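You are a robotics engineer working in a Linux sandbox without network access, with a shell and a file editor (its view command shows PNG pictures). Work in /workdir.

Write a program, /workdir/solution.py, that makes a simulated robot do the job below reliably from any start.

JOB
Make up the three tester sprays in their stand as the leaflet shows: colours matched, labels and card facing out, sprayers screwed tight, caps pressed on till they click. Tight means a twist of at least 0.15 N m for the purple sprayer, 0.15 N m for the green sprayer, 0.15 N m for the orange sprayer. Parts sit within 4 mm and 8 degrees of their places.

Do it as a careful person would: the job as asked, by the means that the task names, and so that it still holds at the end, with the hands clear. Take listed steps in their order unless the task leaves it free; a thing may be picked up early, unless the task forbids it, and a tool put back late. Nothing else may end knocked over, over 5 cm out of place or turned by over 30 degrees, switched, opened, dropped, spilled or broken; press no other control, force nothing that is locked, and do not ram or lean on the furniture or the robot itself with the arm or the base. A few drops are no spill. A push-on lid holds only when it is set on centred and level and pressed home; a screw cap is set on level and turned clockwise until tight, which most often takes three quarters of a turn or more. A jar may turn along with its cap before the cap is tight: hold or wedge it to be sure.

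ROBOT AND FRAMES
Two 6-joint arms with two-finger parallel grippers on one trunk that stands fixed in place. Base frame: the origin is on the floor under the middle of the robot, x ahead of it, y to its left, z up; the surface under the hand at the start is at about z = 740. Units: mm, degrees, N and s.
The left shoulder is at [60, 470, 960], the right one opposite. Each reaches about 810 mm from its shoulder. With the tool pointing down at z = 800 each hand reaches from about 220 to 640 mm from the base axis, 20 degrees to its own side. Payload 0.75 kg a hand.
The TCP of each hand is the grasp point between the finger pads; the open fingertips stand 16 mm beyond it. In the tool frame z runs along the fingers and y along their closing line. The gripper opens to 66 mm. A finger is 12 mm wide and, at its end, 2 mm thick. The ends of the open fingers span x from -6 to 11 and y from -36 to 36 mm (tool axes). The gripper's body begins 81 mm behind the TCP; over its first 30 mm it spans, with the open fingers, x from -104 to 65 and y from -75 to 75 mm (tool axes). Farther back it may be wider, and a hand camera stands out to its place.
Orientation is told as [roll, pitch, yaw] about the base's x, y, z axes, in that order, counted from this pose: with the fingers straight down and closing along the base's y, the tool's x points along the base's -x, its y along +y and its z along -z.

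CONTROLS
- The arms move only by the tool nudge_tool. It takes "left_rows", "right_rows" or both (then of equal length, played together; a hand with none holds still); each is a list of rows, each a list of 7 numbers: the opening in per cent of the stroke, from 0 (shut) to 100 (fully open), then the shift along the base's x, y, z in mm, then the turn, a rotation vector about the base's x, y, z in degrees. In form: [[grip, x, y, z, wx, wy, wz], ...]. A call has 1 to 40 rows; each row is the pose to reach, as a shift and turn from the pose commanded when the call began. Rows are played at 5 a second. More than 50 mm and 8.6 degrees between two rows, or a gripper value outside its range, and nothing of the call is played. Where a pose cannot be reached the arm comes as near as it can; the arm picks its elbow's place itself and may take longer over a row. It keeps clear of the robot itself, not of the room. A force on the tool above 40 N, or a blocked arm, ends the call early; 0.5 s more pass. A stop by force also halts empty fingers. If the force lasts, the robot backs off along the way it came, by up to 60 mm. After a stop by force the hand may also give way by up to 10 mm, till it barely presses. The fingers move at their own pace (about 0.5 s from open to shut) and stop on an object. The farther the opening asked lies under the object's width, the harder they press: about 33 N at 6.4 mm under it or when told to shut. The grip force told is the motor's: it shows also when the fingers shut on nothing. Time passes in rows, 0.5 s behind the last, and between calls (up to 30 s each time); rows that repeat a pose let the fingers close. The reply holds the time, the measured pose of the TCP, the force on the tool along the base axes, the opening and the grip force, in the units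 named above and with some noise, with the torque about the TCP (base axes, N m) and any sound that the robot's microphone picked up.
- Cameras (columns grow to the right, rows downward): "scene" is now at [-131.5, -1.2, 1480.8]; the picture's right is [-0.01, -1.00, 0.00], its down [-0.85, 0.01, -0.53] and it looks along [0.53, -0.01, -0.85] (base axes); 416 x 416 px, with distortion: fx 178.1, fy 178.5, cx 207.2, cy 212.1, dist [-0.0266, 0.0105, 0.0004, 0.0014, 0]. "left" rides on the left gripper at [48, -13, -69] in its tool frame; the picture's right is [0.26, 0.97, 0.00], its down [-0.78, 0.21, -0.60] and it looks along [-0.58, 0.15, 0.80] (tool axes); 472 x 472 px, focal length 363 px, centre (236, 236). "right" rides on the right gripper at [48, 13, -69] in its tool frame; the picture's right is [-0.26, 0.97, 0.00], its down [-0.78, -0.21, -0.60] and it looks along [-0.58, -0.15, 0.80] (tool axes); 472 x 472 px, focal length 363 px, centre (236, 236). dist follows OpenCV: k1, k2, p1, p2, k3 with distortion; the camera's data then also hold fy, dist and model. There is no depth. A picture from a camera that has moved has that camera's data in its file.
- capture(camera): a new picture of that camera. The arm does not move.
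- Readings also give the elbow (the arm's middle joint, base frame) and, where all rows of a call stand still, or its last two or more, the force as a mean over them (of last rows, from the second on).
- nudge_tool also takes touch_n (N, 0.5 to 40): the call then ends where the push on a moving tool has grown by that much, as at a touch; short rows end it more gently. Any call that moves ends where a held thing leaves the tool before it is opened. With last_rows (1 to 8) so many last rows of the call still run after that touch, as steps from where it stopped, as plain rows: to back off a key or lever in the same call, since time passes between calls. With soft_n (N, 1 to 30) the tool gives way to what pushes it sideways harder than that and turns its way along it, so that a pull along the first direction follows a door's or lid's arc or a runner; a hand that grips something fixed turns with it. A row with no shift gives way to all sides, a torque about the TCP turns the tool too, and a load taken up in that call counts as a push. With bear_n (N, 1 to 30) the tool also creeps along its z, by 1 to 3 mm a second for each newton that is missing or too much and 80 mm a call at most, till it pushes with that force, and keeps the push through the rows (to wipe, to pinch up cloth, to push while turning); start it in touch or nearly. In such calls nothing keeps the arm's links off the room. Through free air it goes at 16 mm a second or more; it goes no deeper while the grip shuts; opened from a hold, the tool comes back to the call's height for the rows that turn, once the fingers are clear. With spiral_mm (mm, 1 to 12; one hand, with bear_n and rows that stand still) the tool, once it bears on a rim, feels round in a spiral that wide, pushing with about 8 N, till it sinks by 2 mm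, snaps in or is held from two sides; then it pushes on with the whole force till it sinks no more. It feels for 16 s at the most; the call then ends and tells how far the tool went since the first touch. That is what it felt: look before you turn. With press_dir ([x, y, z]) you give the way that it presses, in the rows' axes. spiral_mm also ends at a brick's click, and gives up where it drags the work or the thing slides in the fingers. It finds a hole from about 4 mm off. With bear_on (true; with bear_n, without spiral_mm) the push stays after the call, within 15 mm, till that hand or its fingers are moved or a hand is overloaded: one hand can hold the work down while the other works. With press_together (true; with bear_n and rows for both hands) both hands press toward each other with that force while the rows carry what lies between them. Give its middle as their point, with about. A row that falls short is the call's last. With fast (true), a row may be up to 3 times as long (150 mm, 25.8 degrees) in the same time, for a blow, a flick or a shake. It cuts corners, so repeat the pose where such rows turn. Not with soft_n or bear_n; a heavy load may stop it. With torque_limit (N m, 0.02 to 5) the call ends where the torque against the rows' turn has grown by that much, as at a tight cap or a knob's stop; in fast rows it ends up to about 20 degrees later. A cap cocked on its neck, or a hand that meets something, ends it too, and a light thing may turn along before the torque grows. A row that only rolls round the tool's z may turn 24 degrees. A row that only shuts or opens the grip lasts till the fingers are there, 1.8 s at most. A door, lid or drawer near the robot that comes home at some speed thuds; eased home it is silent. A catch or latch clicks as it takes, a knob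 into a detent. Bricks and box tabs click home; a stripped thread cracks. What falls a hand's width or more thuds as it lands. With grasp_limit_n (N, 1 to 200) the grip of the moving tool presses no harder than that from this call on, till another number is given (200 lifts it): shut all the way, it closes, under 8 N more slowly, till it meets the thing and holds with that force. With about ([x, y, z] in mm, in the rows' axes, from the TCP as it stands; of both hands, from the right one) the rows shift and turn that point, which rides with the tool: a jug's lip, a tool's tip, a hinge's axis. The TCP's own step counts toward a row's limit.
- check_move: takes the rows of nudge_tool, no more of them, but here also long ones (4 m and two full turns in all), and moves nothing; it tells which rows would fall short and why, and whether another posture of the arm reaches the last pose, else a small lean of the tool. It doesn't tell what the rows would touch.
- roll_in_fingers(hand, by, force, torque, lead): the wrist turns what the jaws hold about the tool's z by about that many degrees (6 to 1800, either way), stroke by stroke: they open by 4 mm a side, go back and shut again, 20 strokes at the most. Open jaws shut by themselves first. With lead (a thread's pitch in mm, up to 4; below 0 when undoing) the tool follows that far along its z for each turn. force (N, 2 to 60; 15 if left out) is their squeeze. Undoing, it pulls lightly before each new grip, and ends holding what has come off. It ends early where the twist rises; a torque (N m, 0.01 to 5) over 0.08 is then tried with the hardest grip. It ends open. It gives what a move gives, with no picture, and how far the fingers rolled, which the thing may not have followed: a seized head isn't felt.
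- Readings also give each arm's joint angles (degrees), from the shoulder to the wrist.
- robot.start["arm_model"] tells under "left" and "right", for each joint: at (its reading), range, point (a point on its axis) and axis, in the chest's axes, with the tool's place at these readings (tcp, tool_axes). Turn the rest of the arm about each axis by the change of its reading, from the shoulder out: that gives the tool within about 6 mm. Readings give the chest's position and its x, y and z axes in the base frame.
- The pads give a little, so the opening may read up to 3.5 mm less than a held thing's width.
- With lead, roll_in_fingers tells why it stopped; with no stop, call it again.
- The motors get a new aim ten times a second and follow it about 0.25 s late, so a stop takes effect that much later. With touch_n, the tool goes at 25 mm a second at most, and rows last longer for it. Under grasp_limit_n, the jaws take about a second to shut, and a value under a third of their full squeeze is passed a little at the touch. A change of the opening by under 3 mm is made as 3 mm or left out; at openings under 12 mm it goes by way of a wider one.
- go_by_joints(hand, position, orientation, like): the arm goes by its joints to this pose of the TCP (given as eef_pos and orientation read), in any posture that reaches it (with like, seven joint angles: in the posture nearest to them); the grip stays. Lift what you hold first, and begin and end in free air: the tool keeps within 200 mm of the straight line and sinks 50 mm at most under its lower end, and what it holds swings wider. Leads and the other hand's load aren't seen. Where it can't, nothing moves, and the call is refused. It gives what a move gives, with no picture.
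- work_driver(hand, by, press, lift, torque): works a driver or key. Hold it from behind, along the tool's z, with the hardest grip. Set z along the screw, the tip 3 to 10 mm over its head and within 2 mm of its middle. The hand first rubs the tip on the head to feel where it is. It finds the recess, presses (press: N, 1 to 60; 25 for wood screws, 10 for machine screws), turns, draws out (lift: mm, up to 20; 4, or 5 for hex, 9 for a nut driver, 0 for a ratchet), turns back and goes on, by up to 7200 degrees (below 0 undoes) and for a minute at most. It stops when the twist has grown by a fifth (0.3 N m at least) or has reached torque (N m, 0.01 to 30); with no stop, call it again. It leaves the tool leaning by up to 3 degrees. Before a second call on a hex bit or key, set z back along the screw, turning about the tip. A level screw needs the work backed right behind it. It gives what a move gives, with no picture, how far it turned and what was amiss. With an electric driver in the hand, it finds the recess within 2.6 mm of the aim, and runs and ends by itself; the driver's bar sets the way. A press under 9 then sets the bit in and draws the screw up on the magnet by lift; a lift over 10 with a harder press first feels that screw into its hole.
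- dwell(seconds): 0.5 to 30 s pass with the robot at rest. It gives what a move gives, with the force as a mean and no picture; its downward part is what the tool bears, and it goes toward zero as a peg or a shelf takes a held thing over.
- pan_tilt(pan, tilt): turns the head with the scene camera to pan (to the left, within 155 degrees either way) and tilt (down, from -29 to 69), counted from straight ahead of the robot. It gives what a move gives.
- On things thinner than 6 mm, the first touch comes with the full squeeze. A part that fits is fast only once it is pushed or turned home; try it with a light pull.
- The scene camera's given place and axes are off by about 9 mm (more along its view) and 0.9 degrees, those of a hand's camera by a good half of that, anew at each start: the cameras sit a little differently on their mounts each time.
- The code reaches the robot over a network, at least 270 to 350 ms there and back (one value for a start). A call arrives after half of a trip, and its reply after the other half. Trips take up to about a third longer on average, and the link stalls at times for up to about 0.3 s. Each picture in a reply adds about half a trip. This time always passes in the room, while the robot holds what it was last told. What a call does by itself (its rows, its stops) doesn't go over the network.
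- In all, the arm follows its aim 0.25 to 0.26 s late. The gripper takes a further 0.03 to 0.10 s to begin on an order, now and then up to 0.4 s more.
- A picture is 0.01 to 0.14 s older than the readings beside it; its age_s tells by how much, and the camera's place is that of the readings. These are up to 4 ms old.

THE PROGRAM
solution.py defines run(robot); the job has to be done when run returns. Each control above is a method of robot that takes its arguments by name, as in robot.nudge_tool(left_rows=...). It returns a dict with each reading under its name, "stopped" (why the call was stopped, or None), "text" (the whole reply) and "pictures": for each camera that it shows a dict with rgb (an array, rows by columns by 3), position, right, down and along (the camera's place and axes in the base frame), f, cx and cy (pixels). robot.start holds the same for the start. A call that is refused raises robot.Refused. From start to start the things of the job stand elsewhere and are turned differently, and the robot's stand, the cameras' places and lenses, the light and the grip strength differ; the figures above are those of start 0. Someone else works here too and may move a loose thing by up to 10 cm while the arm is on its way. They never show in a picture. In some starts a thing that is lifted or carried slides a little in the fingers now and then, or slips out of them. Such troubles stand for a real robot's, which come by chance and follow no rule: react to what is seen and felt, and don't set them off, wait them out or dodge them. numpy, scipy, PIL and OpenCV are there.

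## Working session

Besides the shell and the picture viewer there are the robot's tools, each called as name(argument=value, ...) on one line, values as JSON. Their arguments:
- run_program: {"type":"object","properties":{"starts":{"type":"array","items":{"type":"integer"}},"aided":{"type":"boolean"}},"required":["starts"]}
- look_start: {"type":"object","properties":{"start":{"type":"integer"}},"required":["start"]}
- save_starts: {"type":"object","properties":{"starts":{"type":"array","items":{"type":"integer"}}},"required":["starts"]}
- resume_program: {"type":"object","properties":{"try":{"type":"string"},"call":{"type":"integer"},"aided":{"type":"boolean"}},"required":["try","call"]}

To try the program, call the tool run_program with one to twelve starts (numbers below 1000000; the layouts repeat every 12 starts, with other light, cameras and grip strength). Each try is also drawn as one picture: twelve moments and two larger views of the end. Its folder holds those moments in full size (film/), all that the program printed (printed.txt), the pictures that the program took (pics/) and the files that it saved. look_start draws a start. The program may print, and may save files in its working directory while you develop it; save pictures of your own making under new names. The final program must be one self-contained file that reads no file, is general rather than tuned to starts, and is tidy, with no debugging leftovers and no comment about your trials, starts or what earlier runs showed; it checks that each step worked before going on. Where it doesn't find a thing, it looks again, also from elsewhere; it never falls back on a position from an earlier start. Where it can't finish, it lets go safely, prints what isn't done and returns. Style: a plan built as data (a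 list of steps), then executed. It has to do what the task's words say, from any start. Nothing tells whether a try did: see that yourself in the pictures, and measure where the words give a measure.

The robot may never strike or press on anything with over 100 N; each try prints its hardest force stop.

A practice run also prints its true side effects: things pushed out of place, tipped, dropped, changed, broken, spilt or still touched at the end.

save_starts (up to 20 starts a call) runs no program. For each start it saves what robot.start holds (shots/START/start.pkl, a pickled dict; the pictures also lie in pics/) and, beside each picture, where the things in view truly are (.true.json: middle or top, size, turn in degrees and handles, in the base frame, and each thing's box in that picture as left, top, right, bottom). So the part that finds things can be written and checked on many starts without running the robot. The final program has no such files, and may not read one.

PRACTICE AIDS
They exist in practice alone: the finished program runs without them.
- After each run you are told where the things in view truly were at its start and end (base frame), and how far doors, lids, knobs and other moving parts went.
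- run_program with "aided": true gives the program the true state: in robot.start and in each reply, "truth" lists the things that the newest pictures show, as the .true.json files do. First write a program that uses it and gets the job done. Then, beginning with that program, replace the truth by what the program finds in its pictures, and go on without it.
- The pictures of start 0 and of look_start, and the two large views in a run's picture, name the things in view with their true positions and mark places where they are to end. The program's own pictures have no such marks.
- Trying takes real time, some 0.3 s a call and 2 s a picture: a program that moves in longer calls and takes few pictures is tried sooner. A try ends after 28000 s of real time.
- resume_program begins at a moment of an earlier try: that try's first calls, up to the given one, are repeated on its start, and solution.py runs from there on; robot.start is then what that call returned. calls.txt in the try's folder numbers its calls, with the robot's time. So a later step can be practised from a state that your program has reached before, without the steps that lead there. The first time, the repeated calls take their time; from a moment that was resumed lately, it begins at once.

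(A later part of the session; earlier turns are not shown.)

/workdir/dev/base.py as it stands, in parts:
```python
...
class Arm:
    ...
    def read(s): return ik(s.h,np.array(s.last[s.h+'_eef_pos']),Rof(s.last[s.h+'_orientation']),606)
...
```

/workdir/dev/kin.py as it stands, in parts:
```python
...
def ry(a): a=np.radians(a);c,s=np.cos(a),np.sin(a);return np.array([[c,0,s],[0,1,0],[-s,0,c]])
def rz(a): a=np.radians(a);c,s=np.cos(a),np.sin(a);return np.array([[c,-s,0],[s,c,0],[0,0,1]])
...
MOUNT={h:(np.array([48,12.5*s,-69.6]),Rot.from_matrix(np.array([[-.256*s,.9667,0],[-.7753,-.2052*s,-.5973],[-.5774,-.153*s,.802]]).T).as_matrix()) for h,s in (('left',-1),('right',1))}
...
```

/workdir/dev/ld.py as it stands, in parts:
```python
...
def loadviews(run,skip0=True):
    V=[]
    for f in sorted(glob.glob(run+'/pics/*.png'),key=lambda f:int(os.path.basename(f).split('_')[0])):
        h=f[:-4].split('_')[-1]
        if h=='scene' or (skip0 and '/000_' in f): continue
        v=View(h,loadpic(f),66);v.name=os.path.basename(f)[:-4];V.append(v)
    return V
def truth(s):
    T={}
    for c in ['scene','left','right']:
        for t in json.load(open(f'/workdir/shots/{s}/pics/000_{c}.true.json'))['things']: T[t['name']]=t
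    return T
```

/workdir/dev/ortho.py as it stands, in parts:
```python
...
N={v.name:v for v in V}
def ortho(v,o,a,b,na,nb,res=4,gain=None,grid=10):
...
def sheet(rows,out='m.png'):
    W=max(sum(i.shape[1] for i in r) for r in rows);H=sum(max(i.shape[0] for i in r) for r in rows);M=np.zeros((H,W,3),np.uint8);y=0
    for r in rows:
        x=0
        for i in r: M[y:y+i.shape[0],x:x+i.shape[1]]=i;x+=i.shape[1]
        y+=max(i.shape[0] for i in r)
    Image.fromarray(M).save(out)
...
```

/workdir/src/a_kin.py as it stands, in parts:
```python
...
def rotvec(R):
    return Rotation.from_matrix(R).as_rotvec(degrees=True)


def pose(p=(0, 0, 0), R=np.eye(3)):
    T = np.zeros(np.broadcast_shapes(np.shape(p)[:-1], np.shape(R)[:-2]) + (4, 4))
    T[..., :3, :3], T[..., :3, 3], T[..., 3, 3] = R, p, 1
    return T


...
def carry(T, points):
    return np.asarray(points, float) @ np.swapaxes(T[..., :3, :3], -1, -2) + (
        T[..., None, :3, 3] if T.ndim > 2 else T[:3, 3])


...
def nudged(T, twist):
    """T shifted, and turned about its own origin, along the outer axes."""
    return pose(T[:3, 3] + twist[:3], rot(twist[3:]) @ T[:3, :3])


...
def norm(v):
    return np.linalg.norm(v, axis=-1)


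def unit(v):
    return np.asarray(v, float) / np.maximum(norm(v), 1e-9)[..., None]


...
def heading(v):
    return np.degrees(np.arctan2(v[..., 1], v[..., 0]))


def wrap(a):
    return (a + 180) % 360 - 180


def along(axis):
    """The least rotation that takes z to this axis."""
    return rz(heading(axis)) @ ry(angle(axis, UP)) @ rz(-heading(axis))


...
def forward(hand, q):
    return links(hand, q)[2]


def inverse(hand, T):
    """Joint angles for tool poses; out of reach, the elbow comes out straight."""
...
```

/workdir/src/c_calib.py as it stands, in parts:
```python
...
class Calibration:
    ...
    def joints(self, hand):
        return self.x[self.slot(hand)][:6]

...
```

```bash
cd /workdir; cat > src/b1_shape.py <<'E'

# ------------------------------------------------------------------ shapes

GREY, RED = 3, 4    # picture channels after those of the three colours


class Shape:
    """Convex solids, and the edges that a picture shows of them."""
    FACES = 20

    def __init__(self):
        self.hulls, self.planes, self.limbs = [], np.zeros((0, self.FACES, 4)), []
        self.edges = np.zeros((0, 7))    # point, direction, channel

    def solid(self, corners):
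        hull = ConvexHull(corners)
        planes = np.unique(hull.equations.round(4), axis=0)
        self.planes = np.r_[self.planes, [np.resize(planes, (self.FACES, 4))]]
        self.hulls.append(np.asarray(corners, float))
        self.middles = np.array([(h.min(0) + h.max(0)) / 2 for h in self.hulls])
        self.radii = np.array([norm(h - m).max() for h, m in zip(self.hulls, self.middles)])

    def line(self, a, b, channel=GREY):
        a, b = np.array(a, float), np.array(b, float)
        n = max(2, round(norm(b - a) / 5))
        points = a + (b - a) * np.linspace(0.5 / n, 1 - 0.5 / n, n)[:, None]
        self.edges = np.r_[self.edges, np.c_[points, np.tile([*unit(b - a), channel], (n, 1))]]

    def loop(self, corners, channel=GREY):
        for a, b in zip(corners, np.roll(corners, 1, axis=0)):
            self.line(a, b, channel)

    def ring(self, radius, z, channel=GREY, at=(0, 0), n=28):
        R = rz(np.arange(n) * 360 / n)
        self.edges = np.r_[self.edges, np.c_[R[..., 0] * radius + [*at, z], R[..., 1], np.full(n, channel)]]

    def patch(self, x, ys, zs, channel):
        self.loop([(x, ys[0], zs[0]), (x, ys[1], zs[0]), (x, ys[1], zs[1]), (x, ys[0], zs[1])], channel)

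    def box(self, xs, ys, zs, edges="top sides"):
        self.solid(list(itertools.product(xs, ys, zs)))
        corners = [(xs[0], ys[0]), (xs[1], ys[0]), (xs[1], ys[1]), (xs[0], ys[1])]
        for word, z in (("foot", zs[0]), ("top", zs[1])):
            if word in edges:
                self.loop([(*c, z) for c in corners])
        if "sides" in edges:
            for c in corners:
                self.line((*c, zs[0]), (*c, zs[1]))

    def cylinder(self, radius, zs, channel=GREY, rims=(0, 1)):
        around = rz(np.arange(16) * 22.5)[..., 0] * radius
        self.solid(np.concatenate([around + z * UP for z in zs]))
        self.limbs.append((0, 0, radius, *zs, channel))
        for k in rims:
            self.ring(radius, zs[k], channel)

    def outline(self, eye):
        """The edges with the limbs of the round sides, as seen from eye."""
        edges = [self.edges]
        for x, y, radius, low, high, channel in self.limbs:
            to_eye = eye - [x, y, 0]
            swing = np.degrees(np.arccos(min(1, radius / max(norm(to_eye[:2]), 1e-6))))
            n = max(3, round((high - low) / 3))
            for side in (-swing, swing):
                edge = np.tile([*(rz(heading(to_eye) + side)[:, 0] * radius + [x, y, 0]), 0, 0, 1, channel], (n, 1))
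                edge[:, 2] = np.linspace(low, high, n + 2)[1:-1]
                edges.append(edge)
        return np.concatenate(edges)

    def hides(self, points, eye, grow=-0.25):
        """Which of the points the solids hide from eye."""
        ray = eye - points
        share = np.clip(np.einsum("nsi,ni->ns", self.middles - points[:, None], ray) / norm(ray)[:, None] ** 2, 0, 1)
        n, s = np.nonzero(norm(points[:, None] + share[..., None] * ray[:, None] - self.middles) < self.radii + max(grow, 0))
        planes = self.planes[s]
        start = np.einsum("kfi,ki->kf", planes[..., :3], points[n]) + planes[..., 3] - grow
        slope = np.einsum("kfi,ki->kf", planes[..., :3], ray[n]) + 1e-9
        enter = np.where(slope < 0, -start / slope, 0).max(1, initial=0)
        leave = np.where(slope > 0, -start / slope, 1).min(1, initial=1)
        hidden = np.zeros(len(points), bool)
        hidden[n[enter < leave]] = True
        return hidden

    def distance(self, points, within):
        """How far the points are from the solids at least; not told beyond within."""
        n, s = np.nonzero(norm(points[:, None] - self.middles) < self.radii + within)
        apart = np.full(len(points), float(within))
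        planes = self.planes[s]
        np.minimum.at(apart, n, (np.einsum("kfi,ki->kf", planes[..., :3], points[n]) + planes[..., 3]).max(1, initial=-99))
        return apart

E
cat > dev/shapes.py <<'E'
DIM=dict(px0=-36,px1=59,py=113.5,pz=5,tabx=10.5,tabw=11,taby=138,tabz=2.5,rivy=127,rivr=4.5,rivz=5,po=25,pi=22,pt=27.5,pitch=75,
 wx0=39.5,wx1=57,wy=59.5,wz=87,sx0=42.5,sx1=57,sy=56,sz=102,sw=3,swy=3,ly=21,lz0=9,lz1=24,
 fx=13,fy=56,fz=4,gx=6,gy=54,gz=20,gw=3,
 lrx=80,lry=15,lrz=22,lrr=8.5,lrp=60,hrx=80,hry=20,hrz=60,hrr=4,hrp=60,
 bw=20.3,br=6,bz0=4,bz1=66,nr=12,nz0=75,nz1=92,mr=9.3,bly=16,blz0=24,blz1=60,
 cr=7.5,cf=10.7,cz0=36.5,cz1=44,
 sr=15.4,sz1=24,si=12.7,fr=10.5,fz1=31,hr=8,hz1=46,tr=2,tz=-55,
 kr=13,kz=25,
 dy=50,dz0=25,dz1=54)
def shapes(d):
    g=type('G',(),d);S={}
    s=S['stand']=Shape();s.box((g.px0,g.px1),(-g.py,g.py),(0,g.pz),'top foot')
    for k in(-1,1):
        s.box((g.tabx-g.tabw,g.tabx+g.tabw),(k*g.py,k*g.taby),(0,g.tabz),'top');s.ring(g.rivr,g.rivz,at=(g.tabx,k*g.rivy),n=12)
    for c,y in enumerate((g.pitch,0,-g.pitch)):
        for k in(-1,1):
            s.box((k*g.pi,k*g.po),(y-g.po,y+g.po),(g.pz,g.pt),'');s.box((-g.po,g.po),(y+k*g.pi,y+k*g.po),(g.pz,g.pt),'')
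        for h in(g.pi,g.po): s.loop([(-h,y-h,g.pt),(h,y-h,g.pt),(h,y+h,g.pt),(-h,y+h,g.pt)])
        s.patch(-g.po-.1,(y-g.ly,y+g.ly),(g.lz0,g.lz1),c)
    s.box((g.wx0,g.wx1),(-g.wy,g.wy),(g.pz,g.wz));s.box((g.sx0,g.sx1),(-g.sy,g.sy),(g.wz,g.sz))
    s.loop([(g.sx0+g.sw,-g.sy+g.swy,g.sz),(g.sx1-g.sw,-g.sy+g.swy,g.sz),(g.sx1-g.sw,g.sy-g.swy,g.sz),(g.sx0+g.sw,g.sy-g.swy,g.sz)])
    s=S['foot']=Shape();s.box((-g.fx,g.fx),(-g.fy,g.fy),(0,g.fz),'top foot');s.box((-g.gx,g.gx),(-g.gy,g.gy),(g.fz,g.gz))
    s.loop([(a*(g.gx-g.gw),b*(g.gy-g.gw),g.gz) for a,b in((-1,-1),(1,-1),(1,1),(-1,1))])
    for n,x,y,z,r,p in(('low',g.lrx,g.lry,g.lrz,g.lrr,g.lrp),('high',g.hrx,g.hry,g.hrz,g.hrr,g.hrp)):
        s=S[n]=Shape();s.box((-x,x),(-y,y),(0,z))
        for k in(-1,0,1): s.ring(r,z,at=(k*p,0),n=16)
    for c in range(3):
        s=S['bottle',c]=Shape();i=g.bw-g.br
        s.solid([(*(rz(a+b)[:2,0]*g.br+rz(a)[:2,:2]@[i,i]),z) for a in(0,90,180,270) for b in(0,30,60,90) for z in(0,g.bz1+3)])
        for a in(0,90,180,270): s.limbs.append((*(rz(a)[:2,:2]@[i,i]),g.br,g.bz0,g.bz1,GREY))
        s.cylinder(g.nr,(g.nz0,g.nz1),rims=(1,));s.ring(g.mr,g.nz1);s.patch(-g.bw-.1,(-g.bly,g.bly),(g.blz0,g.blz1),c)
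        s=S['cartridge',c]=Shape();s.cylinder(g.cr,(0,g.cz0),c,(0,));s.cylinder(g.cf,(g.cz0,g.cz1),c)
        s=S['sprayer',c]=Shape();s.cylinder(g.sr,(0,g.sz1),c);s.cylinder(g.fr,(g.sz1,g.fz1),rims=(1,));s.cylinder(g.hr,(g.fz1,g.hz1),rims=(1,));s.cylinder(g.tr,(g.tz,0),rims=())
        s=S['cap',c]=Shape();s.cylinder(g.kr,(0,g.kz),c)
    s=S['card']=Shape();s.box((-.5,.5),(-g.dy,g.dy),(0,55),'');s.patch(-.6,(-g.dy,g.dy),(g.dz0,g.dz1),RED)
    return S
E
cat > src/b3_view.py <<'E'

# ---------------------------------------------------------------- pictures

class View:
    """A picture of a hand camera, with the pose that the arm read for it."""

    def __init__(self, hand, picture, gap):
        self.hand, self.gap, self.rgb = hand, gap, picture["rgb"]
        self.f, self.centre = picture["f"], np.array([picture["cx"], picture["cy"]]) - 0.5
        axes = np.transpose([picture["right"], picture["down"], picture["along"]])
        self.T = pose(picture["position"], Rotation.from_matrix(axes).as_matrix())
        self.tool = self.T @ inv(MOUNT[hand])
        self.q = inverse(hand, self.tool)
        self.channels, self.hues = split_colours(self.rgb)

    @property
    def eye(self):
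        return self.T[:3, 3]

    def project(self, points):
        c = (points - self.eye) @ self.T[:3, :3]
        return c[..., :2] / np.maximum(c[..., 2:], 1e-3) * self.f + self.centre

    def rays(self, pixels):
        flat = (np.asarray(pixels, float) - self.centre) / self.f
        return unit(np.concatenate([flat, np.ones_like(flat[..., :1])], -1) @ self.T[:3, :3].T)

    def frames(self, pixels, margin=4):
        return ((pixels > margin) & (pixels < np.array(self.rgb.shape[1::-1]) - 1 - margin)).all(-1)

    def shows(self, points, bodies):
        """Which points are in the picture, and hidden neither by the bodies nor by the fingers."""
        shown = self.frames(self.project(points))
        for body in bodies:
            back = inv(body.T)
            shown[shown] = ~body.shape.hides(carry(back, points[shown]), carry(back, self.eye))
        for side in (-1, 1):
            back = inv(self.tool @ pose([0, side * self.gap / 2, 0]))
            shown[shown] = ~FINGER[side].hides(carry(back, points[shown]), carry(back, self.eye), 1.0)
        return shown

    def sample(self, pixels, channel):
        return ndimage.map_coordinates(self.channels[channel], [pixels[..., 1], pixels[..., 0]], order=1, mode="nearest")


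def split_colours(rgb):
    """Channels purple, green, orange, grey, red in units of the table's brightness; and a map of hues."""
    smooth = cv2.GaussianBlur(rgb.astype(np.float32), (0, 0), 0.7)
    light = smooth.mean(2)
    pale = smooth[(light > np.percentile(light, 60)) & (np.ptp(smooth, axis=2) < 0.45 * light)]
    white = np.median(pale, axis=0) if len(pale) else np.full(3, light.max())
    r, g, b = np.moveaxis(smooth / white, 2, 0)
    grey = np.sqrt((r + g + b) / 3 + 0.02) * 1.6
    channels = np.array([1.6 * (b - g), 1.6 * (g - b), r - b, grey, 1.2 * (r - g)], np.float32)
    hue, purity, value = np.moveaxis(cv2.cvtColor(np.dstack([r, g, b]).astype(np.float32), cv2.COLOR_RGB2HSV), 2, 0)
    hues = np.full(light.shape, GREY, np.uint8)
    for channel, middle, spread, least in ((0, 266, 24, 0.27), (1, 102, 25, 0.33), (2, 26, 12, 0.48), (RED, 358, 12, 0.5)):
        hues[(abs(wrap(hue - middle)) < spread) & (purity > least) & (purity * value > 0.1)] = channel
    return channels, hues


class Body:
    """A thing with a shape and a pose."""

    def __init__(self, kind, colour, T, shape=None):
        self.kind, self.colour, self.T = kind, colour, T
        self.shape = shape or SHAPES[kind, colour]

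    def __str__(self):
        return self.kind if self.colour is None else f"{COLOURS[self.colour]} {self.kind}"

    @property
    def p(self):
        return self.T[:3, 3]

    @property
    def axis(self):
        return self.T[:3, 2]

    def at(self, T):
        return Body(self.kind, self.colour, T, self.shape)


class Edges:
    """A body's edges in one view, matched with the steps that the picture has near them."""

    def __init__(self, body, view, others):
        self.body, self.view = body, view
        edges = body.shape.outline(carry(inv(body.T), view.eye))
        self.shown = view.shows(carry(body.T, edges[:, :3]), [body] + [b for b in others if b is not body])
        self.local = edges[self.shown]

    def locate(self):
        """Places the edges in the picture."""
        view, T = self.view, self.body.T
        self.local = self.body.shape.outline(carry(inv(T), view.eye))[self.shown]
        self.points = carry(T, self.local[:, :3])
        self.pixels = view.project(self.points)
        self.tangent = unit(view.project(self.points + 0.1 * self.local[:, 3:6] @ T[:3, :3].T) - self.pixels)
        self.normal = self.tangent[:, ::-1] * [1, -1]

    def steps(self, reach):
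        """How steep the picture is across each edge, within reach pixels to either side."""
        self.locate()
        self.across = np.arange(-reach - 1, reach + 1.01, 0.5)
        grid = (self.pixels[:, None, None] + self.across[:, None, None] * self.normal[:, None, None]
                + np.array([-1.5, 0, 1.5])[:, None] * self.tangent[:, None, None])
        profile = np.zeros(grid.shape[:2])
        for channel in np.unique(self.local[:, 6]):
            rows = self.local[:, 6] == channel
            profile[rows] = self.view.sample(grid[rows], int(channel)).mean(2)
        self.across = self.across[2:-2]
        return abs(profile[:, 4:] - profile[:, :-4])

    def match(self, reach):
        steep = self.steps(reach + 1)
        peak = (steep[:, 1:-1] >= steep[:, :-2]) & (steep[:, 1:-1] > steep[:, 2:])
        worth = peak * np.minimum(steep[:, 1:-1], 0.25) * np.exp(-(self.across[1:-1] / (0.8 * reach)) ** 2)
        rows, k = np.arange(len(steep)), worth.argmax(1) + 1
        before, top, after = (steep[rows, k + d] for d in (-1, 0, 1))
        place = self.across[k] + 0.25 * np.clip((after - before) / np.maximum(2 * top - before - after, 1e-6), -1, 1)
        self.found = self.pixels + place[:, None] * self.normal
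        self.trust = peak.any(1) * np.clip((top - 0.025) / 0.12, 0, 1)

    def misses(self):
        """Pixels between the edges and their matches, and their change with a twist of the body."""
        self.locate()
        view = self.view
        c = (self.points - view.eye) @ view.T[:3, :3]
        slope = np.c_[self.normal, -np.sum(self.normal * c[:, :2], 1) / c[:, 2]] @ view.T[:3, :3].T * view.f / c[:, 2:]
        return np.sum((self.pixels - self.found) * self.normal, 1), slope

    def twist_rows(self, slope, origin):
        return np.c_[slope, np.radians(np.cross(self.points - origin, slope))]


def robust(miss, scale):
    return 1 / (1 + (miss / scale) ** 2) ** 2


def draw(view,bodies,k=2):
    im=cv2.resize((255*np.clip(view.rgb/190.,0,1)**.7).astype(np.uint8),None,fx=k,fy=k,interpolation=cv2.INTER_CUBIC)
    for b in bodies:
        e=Edges(b,view,bodies);e.locate()
        for p in e.pixels: cv2.circle(im,(int((p[0]+.5)*k*8-4),int((p[1]+.5)*k*8-4)),7,(0,255,255),-1,cv2.LINE_AA,3)
    return im[::-1,::-1]
E
cat > src/b2_models.py <<'E'
FINGER={}
for s_ in(-1,1):
    FINGER[s_]=Shape();FINGER[s_].solid([(x,s_*y,z) for x,y,z in[(-5,0,16),(5,0,16),(-5,2,16),(5,2,16),(-18,0,-60),(30,0,-60),(-18,18,-60),(30,18,-60)]])
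E
cat > dev/fitdim.py <<'E'
exec(open('dev/ortho.py').read());exec(open('dev/shapes.py').read())
V+=loadviews('runs/004_start0')[:56:4]
for v in V:c.place(v)
SHAPES=S=shapes(DIM);o=np.array([-1.5,2,-1.7])
TR=truth(0);B={}
def add(k,p,R=np.eye(3)): B[k]=Body(k,None,pose(np.array(p)+o,R),S[k])
add('stand',(552.5,-60,740));add('foot',(450,-60,740));add('low',(551,-249.5,740));add('high',(551,-324.5,740));add('card',(450,-60,745),ry(-2))
for i,(a,b) in enumerate(zip(COLOURS,('lavender','lime','sandal'))):
    t=TR[b+' tester bottle'];add(('bottle',i),(*t['centre'][:2],740),rz(t['yaw']+90))
    add(('cartridge',i),(*TR[a+' scent cartridge']['centre'][:2],740));add(('cap',i),(*TR[a+' spray cap']['centre'][:2],740))
    t=TR[a+' sprayer'];R=rz(t['yaw'])@ry(90);add(('sprayer',i),np.array(t['centre'])+R[:,2]*4.5-[0,0,.5],R)
if __name__=='__main__':
    bs=list(B.values())
    sheet([[draw(N[n],bs) for n in r] for r in(['137_right','113_right'],['033_left','156_right'])])
E
python3 dev/fitdim.py
```

```text
(no output)
```

View /workdir/m.png

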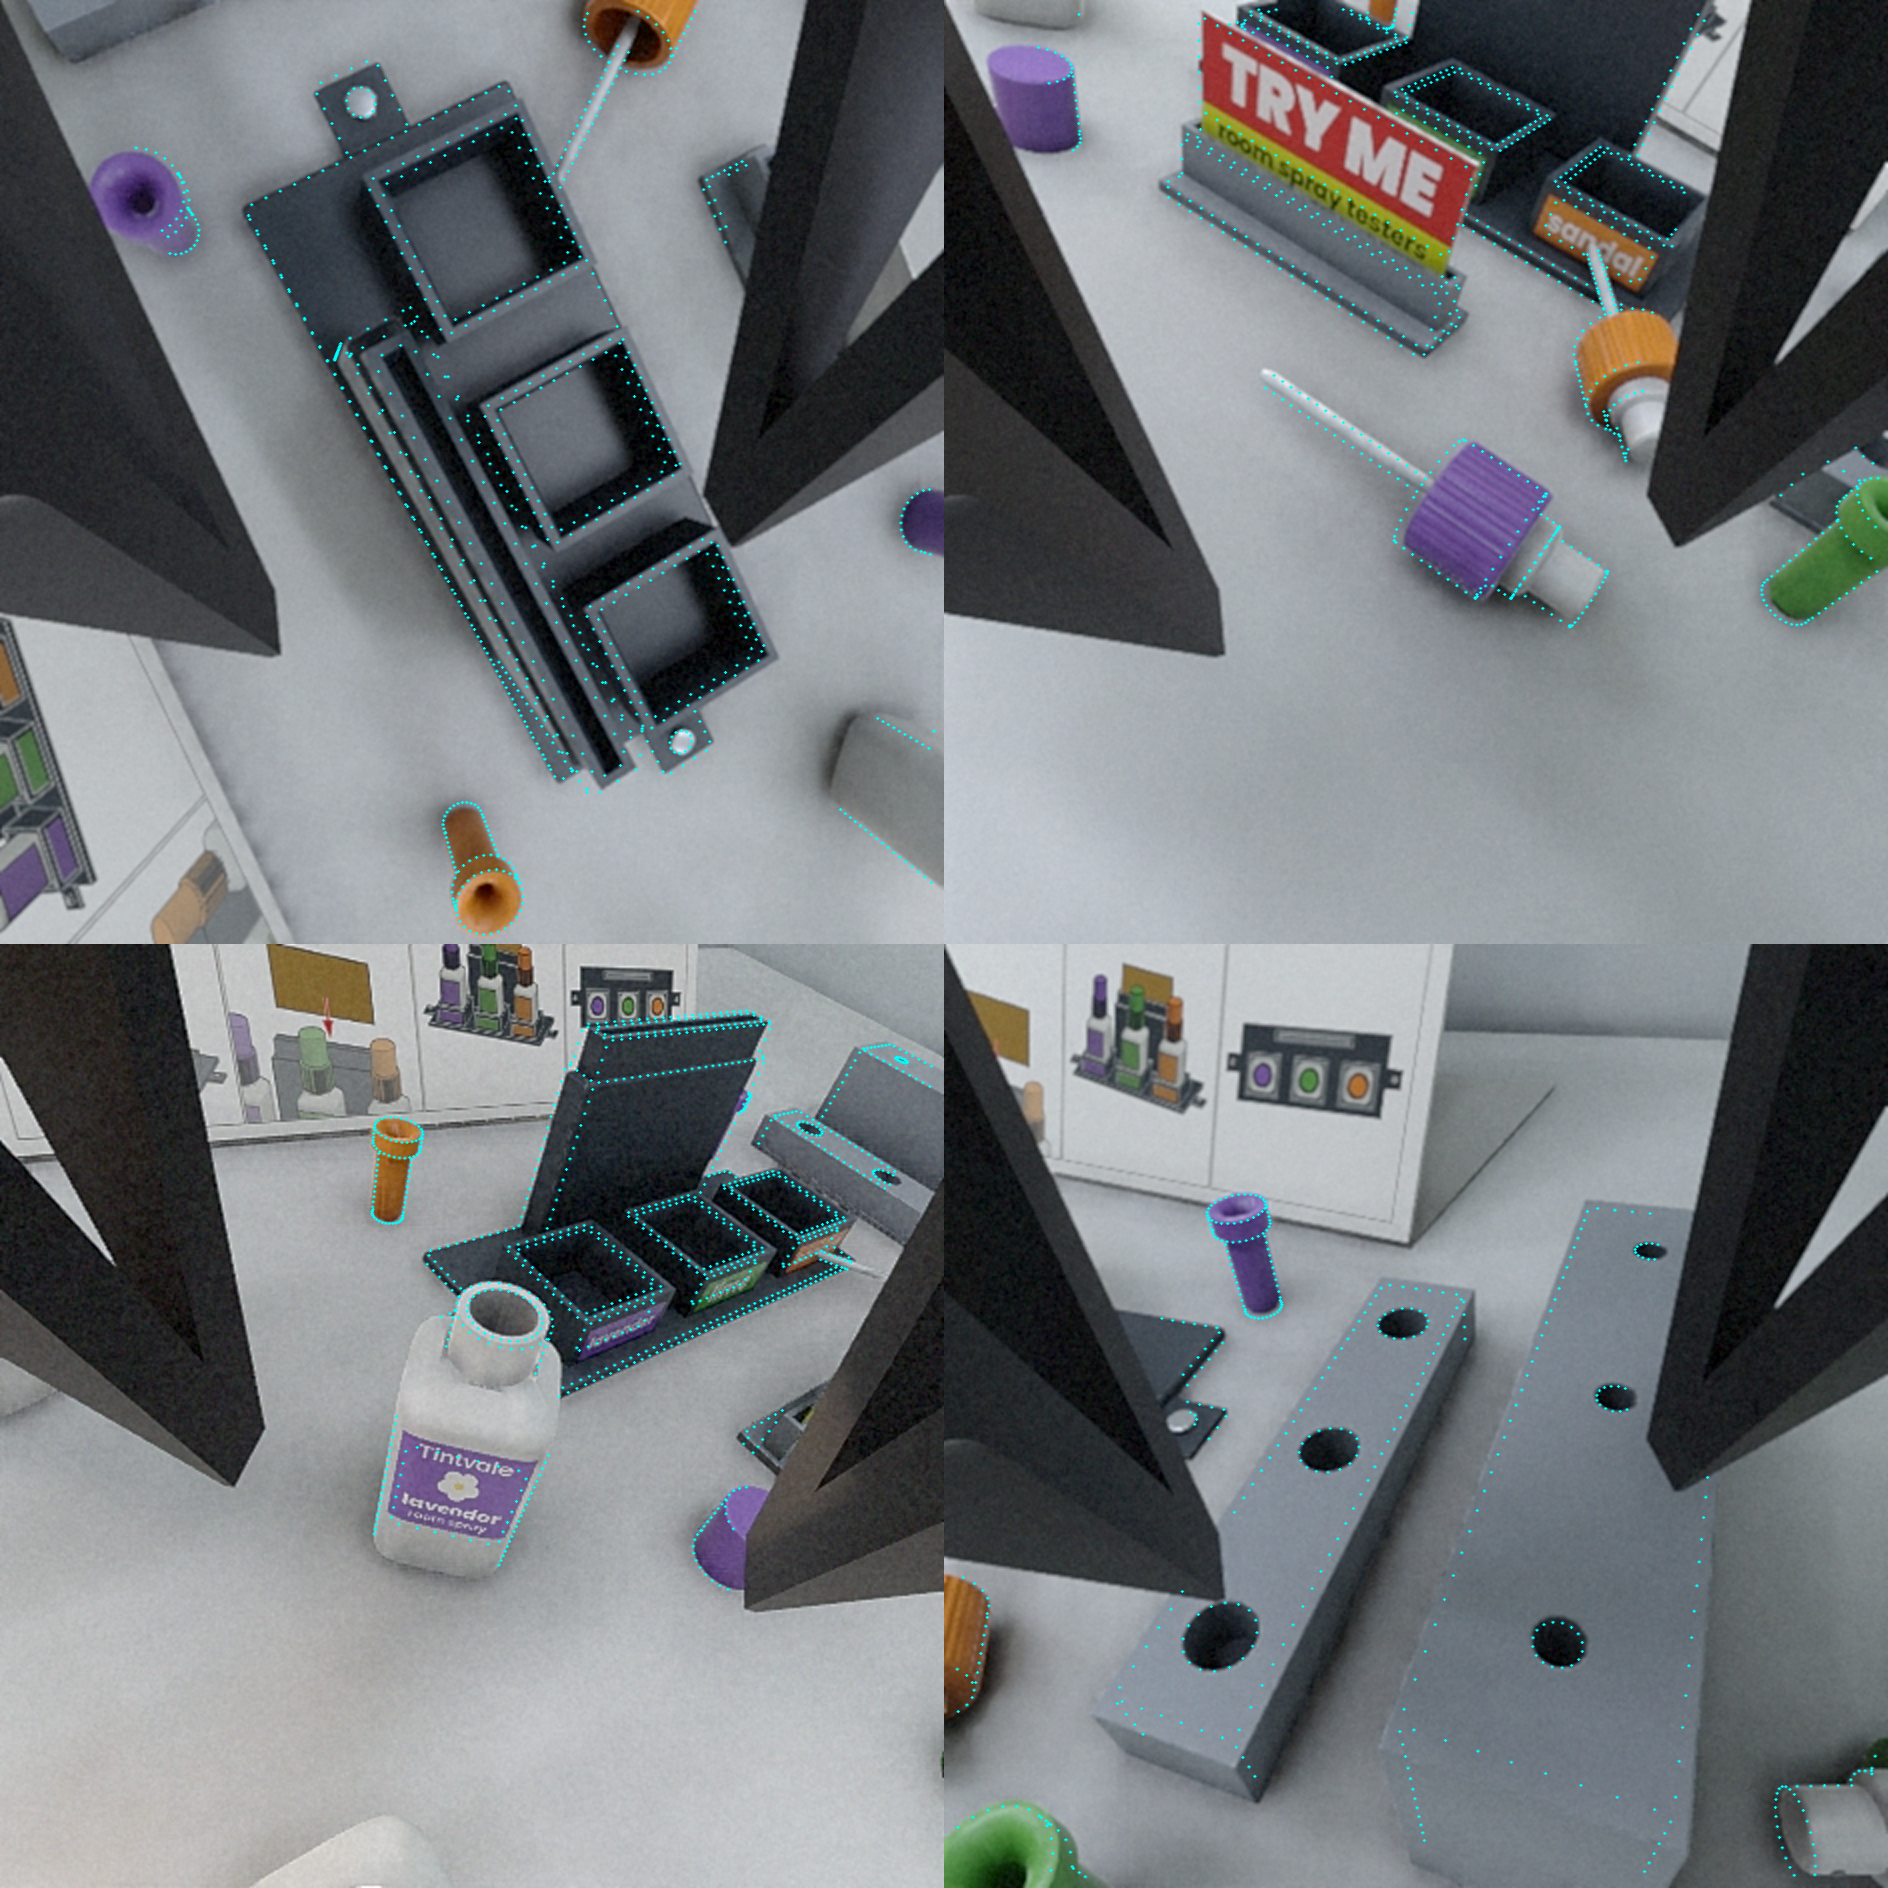

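```bash
cd /workdir; cat > dev/fitdim2.py <<'E'
exec(open('dev/fitdim.py').read().split("if __name__")[0])
DIM.update(lrx=86,lry=17,hrx=88,hry=22,po=26,pi=23,bly=18,blz0=23,blz1=61,gz=22,lz0=7,lz1=25,ly=23,wx1=58,dz0=26,gx=5,fx=15)
if os.path.exists('dev/dim.pkl'): DIM.update(pickle.load(open('dev/dim.pkl','rb'))[0]); [setattr(B[k],'T',T) for k,T in pickle.load(open('dev/dim.pkl','rb'))[1].items()]
fixed=['tz','cz1','nz1','kz','bz0','bz1','nz0','swy0','dz1']
free=[k for k in DIM if k not in fixed];keys=list(B);nb=len(keys);D0=dict(DIM)
cal=pickle.load(open('dev/cal0.pkl','rb'));c.mean=cal[0].copy();c.info=cal[1]*.3
for it,reach in enumerate([6,5,4,3,3,2,2,2,2]):
    S=shapes(DIM)
    for k in keys:B[k].shape=S[k]
    SP=[shapes({**DIM,k:DIM[k]+1e-3}) for k in free]
    n=24+6*nb+len(free);H=np.zeros((n,n));g=np.zeros(n);stat={}
    for v in V:
        Jv=c.place(v)
        for i,k in enumerate(keys):
            b=B[k];e=Edges(b,v,list(B.values()))
            if e.shown.sum()<8: continue
            e.match(reach);m,sl=e.misses();w=e.trust*robust(m,reach*.6)
            J=np.zeros((len(m),n));J[:,:24]=-e.twist_rows(sl,v.eye)@Jv;J[:,24+6*i:30+6*i]=e.twist_rows(sl,b.p)
            eye=carry(inv(b.T),v.eye);base=b.shape.outline(eye)
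            for j,sp in enumerate(SP):
                if len(sp[k].edges)!=len(b.shape.edges) or (sp[k].limbs==b.shape.limbs and np.array_equal(sp[k].edges,b.shape.edges)): continue
                o2=sp[k].outline(eye)
                if len(o2)==len(base): J[:,24+6*nb+j]=np.sum(((o2-base)[e.shown,:3]@b.T[:3,:3].T)*sl,1)/1e-3
            H+=J.T@(J*w[:,None]);g+=J.T@(w*m);stat.setdefault(k,[]).extend(abs(m[e.trust>.5]))
    H[:24,:24]+=c.info;g[:24]+=c.info@(c.x-c.mean)
    for i,k in enumerate(keys):
        sl=slice(24+6*i,30+6*i);b=B[k];H[sl,sl]+=np.eye(6)*.01
        if k[0] not in('sprayer',) and k!='card':
            t=rotvec(along(b.axis));H[27+6*i,27+6*i]+=1e5;H[28+6*i,28+6*i]+=1e5;g[27+6*i:29+6*i]+=1e5*t[:2]
            if k[0] not in('bottle','cap','cartridge'): H[26+6*i,26+6*i]+=1e4;g[26+6*i]+=1e4*(b.p[2]-np.mean([B[q].p[2] for q in keys if q[0] in('cap','cartridge')]))
        if k[0] in('sprayer','cap','cartridge'): H[27+6*i:30+6*i,27+6*i:30+6*i]+=1e3*np.outer(b.axis,b.axis)
    d=np.arange(24+6*nb,n);H[d,d]+=1;g[d]+=np.array([DIM[k]-D0[k] for k in free])*.3
    x=-np.linalg.solve(H,g);c.x+=x[:24]
    for i,k in enumerate(keys): B[k].T=nudged(B[k].T,x[24+6*i:30+6*i])
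    for j,k in enumerate(free): DIM[k]+=x[24+6*nb+j]
sd=np.sqrt(np.diag(np.linalg.inv(H)))[24+6*nb:]
print(' '.join(f'{k}={DIM[k]:.2f}'+('?' if s>.25 else '') for k,s in zip(free,sd)));print(c.x-cal[0])
for k in keys: print(k,B[k].p,B[k].axis,round(heading(B[k].T[:3,0]),1),round(np.median(stat[k]),2),len(stat[k]))
pickle.dump((DIM,{k:B[k].T for k in keys},c.x),open('dev/dim.pkl','wb'))
bs=list(B.values())
sheet([[draw(N[n],bs) for n in r] for r in(['133_right','113_right'],['029_left','070_left'])])
E
time python3 dev/fitdim2.py
cat > t.py <<'E'
exec(open('dev/ortho.py').read())
LOG=pickle.load(open('runs/004_start0/log.pkl','rb'))
W=loadviews('runs/004_start0')[-3:];S=[e for e in LOG if e['kind']=='shot'][-3:]
G=[LOG[i-1]['o'] for i,e in enumerate(LOG) if e['kind']=='shot'][-3:]
ims=[]
for k,(v,o) in enumerate(zip(W,G)):
    c.place(v);T=forward('right',inverse('right',pose(o['right_eef_pos'],Rotation.from_euler('xyz',o['right_orientation'],degrees=True).as_matrix()@ry(180)))+c.joints('right'))
    v.T=inv(T)@v.T;print(v.eye)
    ims.append(ortho(v,(-120,-33,-150),(1,0,0),(0,0,1),200,180,4,.45) if k==0 else ortho(v,(0,-100,-150),(0,1,0),(0,0,1),200,180,4,.45))
sheet([ims[:1]+ims[2:]],'m2.png')
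E
python3 t.py
```

```text
px0=-35.94 px1=61.70 py=114.99 pz=2.21 tabx=11.66 tabw=12.13 taby=137.13 tabz=0.83 rivy=127.25 rivr=4.80 rivz=4.86 po=27.10 pi=23.41 pt=29.16 pitch=75.05 wx0=45.15 wx1=57.61 wy=59.37 wz=82.16 sx0=46.52 sx1=56.73 sy=55.19 sz=100.86 sw=2.67 swy=1.99 ly=23.41 lz0=7.39 lz1=24.76 fx=14.06 fy=58.11 fz=0.83 gx=4.87 gy=55.55 gz=23.01 gw=2.54 lrx=84.64 lry=18.02 lrz=21.22 lrr=8.17 lrp=59.94 hrx=84.77 hry=21.96 hrz=59.35 hrr=3.93 hrp=60.00 bw=21.00 br=9.90 nr=11.31 mr=8.38 bly=17.34 blz0=25.89 blz1=63.06 cr=7.22 cf=10.52 cz0=35.88 sr=15.45 sz1=23.46 si=12.70? fr=9.70 fz1=29.78 hr=7.04 hz1=43.26 tr=1.81 kr=12.76 dy=49.89 dz0=27.29
[ 0.01  0.37  0.05  0.   -0.28 -0.12  0.34  0.    1.41 -0.01 -0.02  0.1  -0.06  0.46 -0.01  0.03 -0.22  0.45  0.29 -0.47  0.88 -0.    0.   -0.46]
stand [549.58 -58.1  733.5 ] [0. 0. 1.] 0.1 0.42 19603
foot [449.24 -58.22 733.49] [ 0. -0.  1.] 0.1 0.48 3717
low [ 549.76 -248.15  733.48] [0. 0. 1.] 0.2 0.34 2481
high [ 550.06 -323.13  733.48] [0. 0. 1.] 0.1 0.42 1918
card [448.95 -58.23 738.81] [-0.01 -0.    1.  ] 0.1 0.33 875
('bottle', 0) [490.32 129.68 733.8 ] [0. 0. 1.] -43.8 0.4 1660
('cartridge', 0) [ 634.02 -176.1   732.65] [-0. -0.  1.] 0.0 0.43 1885
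('cap', 0) [427.27  48.02 733.15] [ 0. -0.  1.] 0.0 0.5 1333
('sprayer', 0) [ 379.99 -152.03  749.82] [-0.   -1.   -0.02] 89.9 0.47 1613
('bottle', 1) [612.58 233.79 732.33] [ 0. -0.  1.] 100.2 0.52 1143
('cartridge', 1) [ 433.41 -246.04  734.28] [0. 0. 1.] 0.0 0.57 1185
('cap', 1) [331.43  39.59 733.19] [ 0. -0.  1.] -0.0 0.68 429
('sprayer', 1) [ 504.17 -411.46  750.17] [-0.33  0.94 -0.02] -71.0 0.58 542
('bottle', 2) [398.15 224.52 734.7 ] [0. 0. 1.] 171.5 0.51 819
('cartridge', 2) [649.07  52.47 732.51] [-0. -0.  1.] 0.0 0.47 1959
('cap', 2) [310.46 -31.59 733.47] [ 0. -0.  1.] -0.0 0.6 349
('sprayer', 2) [ 475.37 -166.03  749.13] [-0.81 -0.59 -0.01] 35.3 0.53 2764
[ 10.85 337.96 -73.48]
[-334.61   11.11  -66.78]
[333.49 -10.16 -81.8 ]
real	1m4.778s
user	1m3.721s
sys	0m1.078s
```

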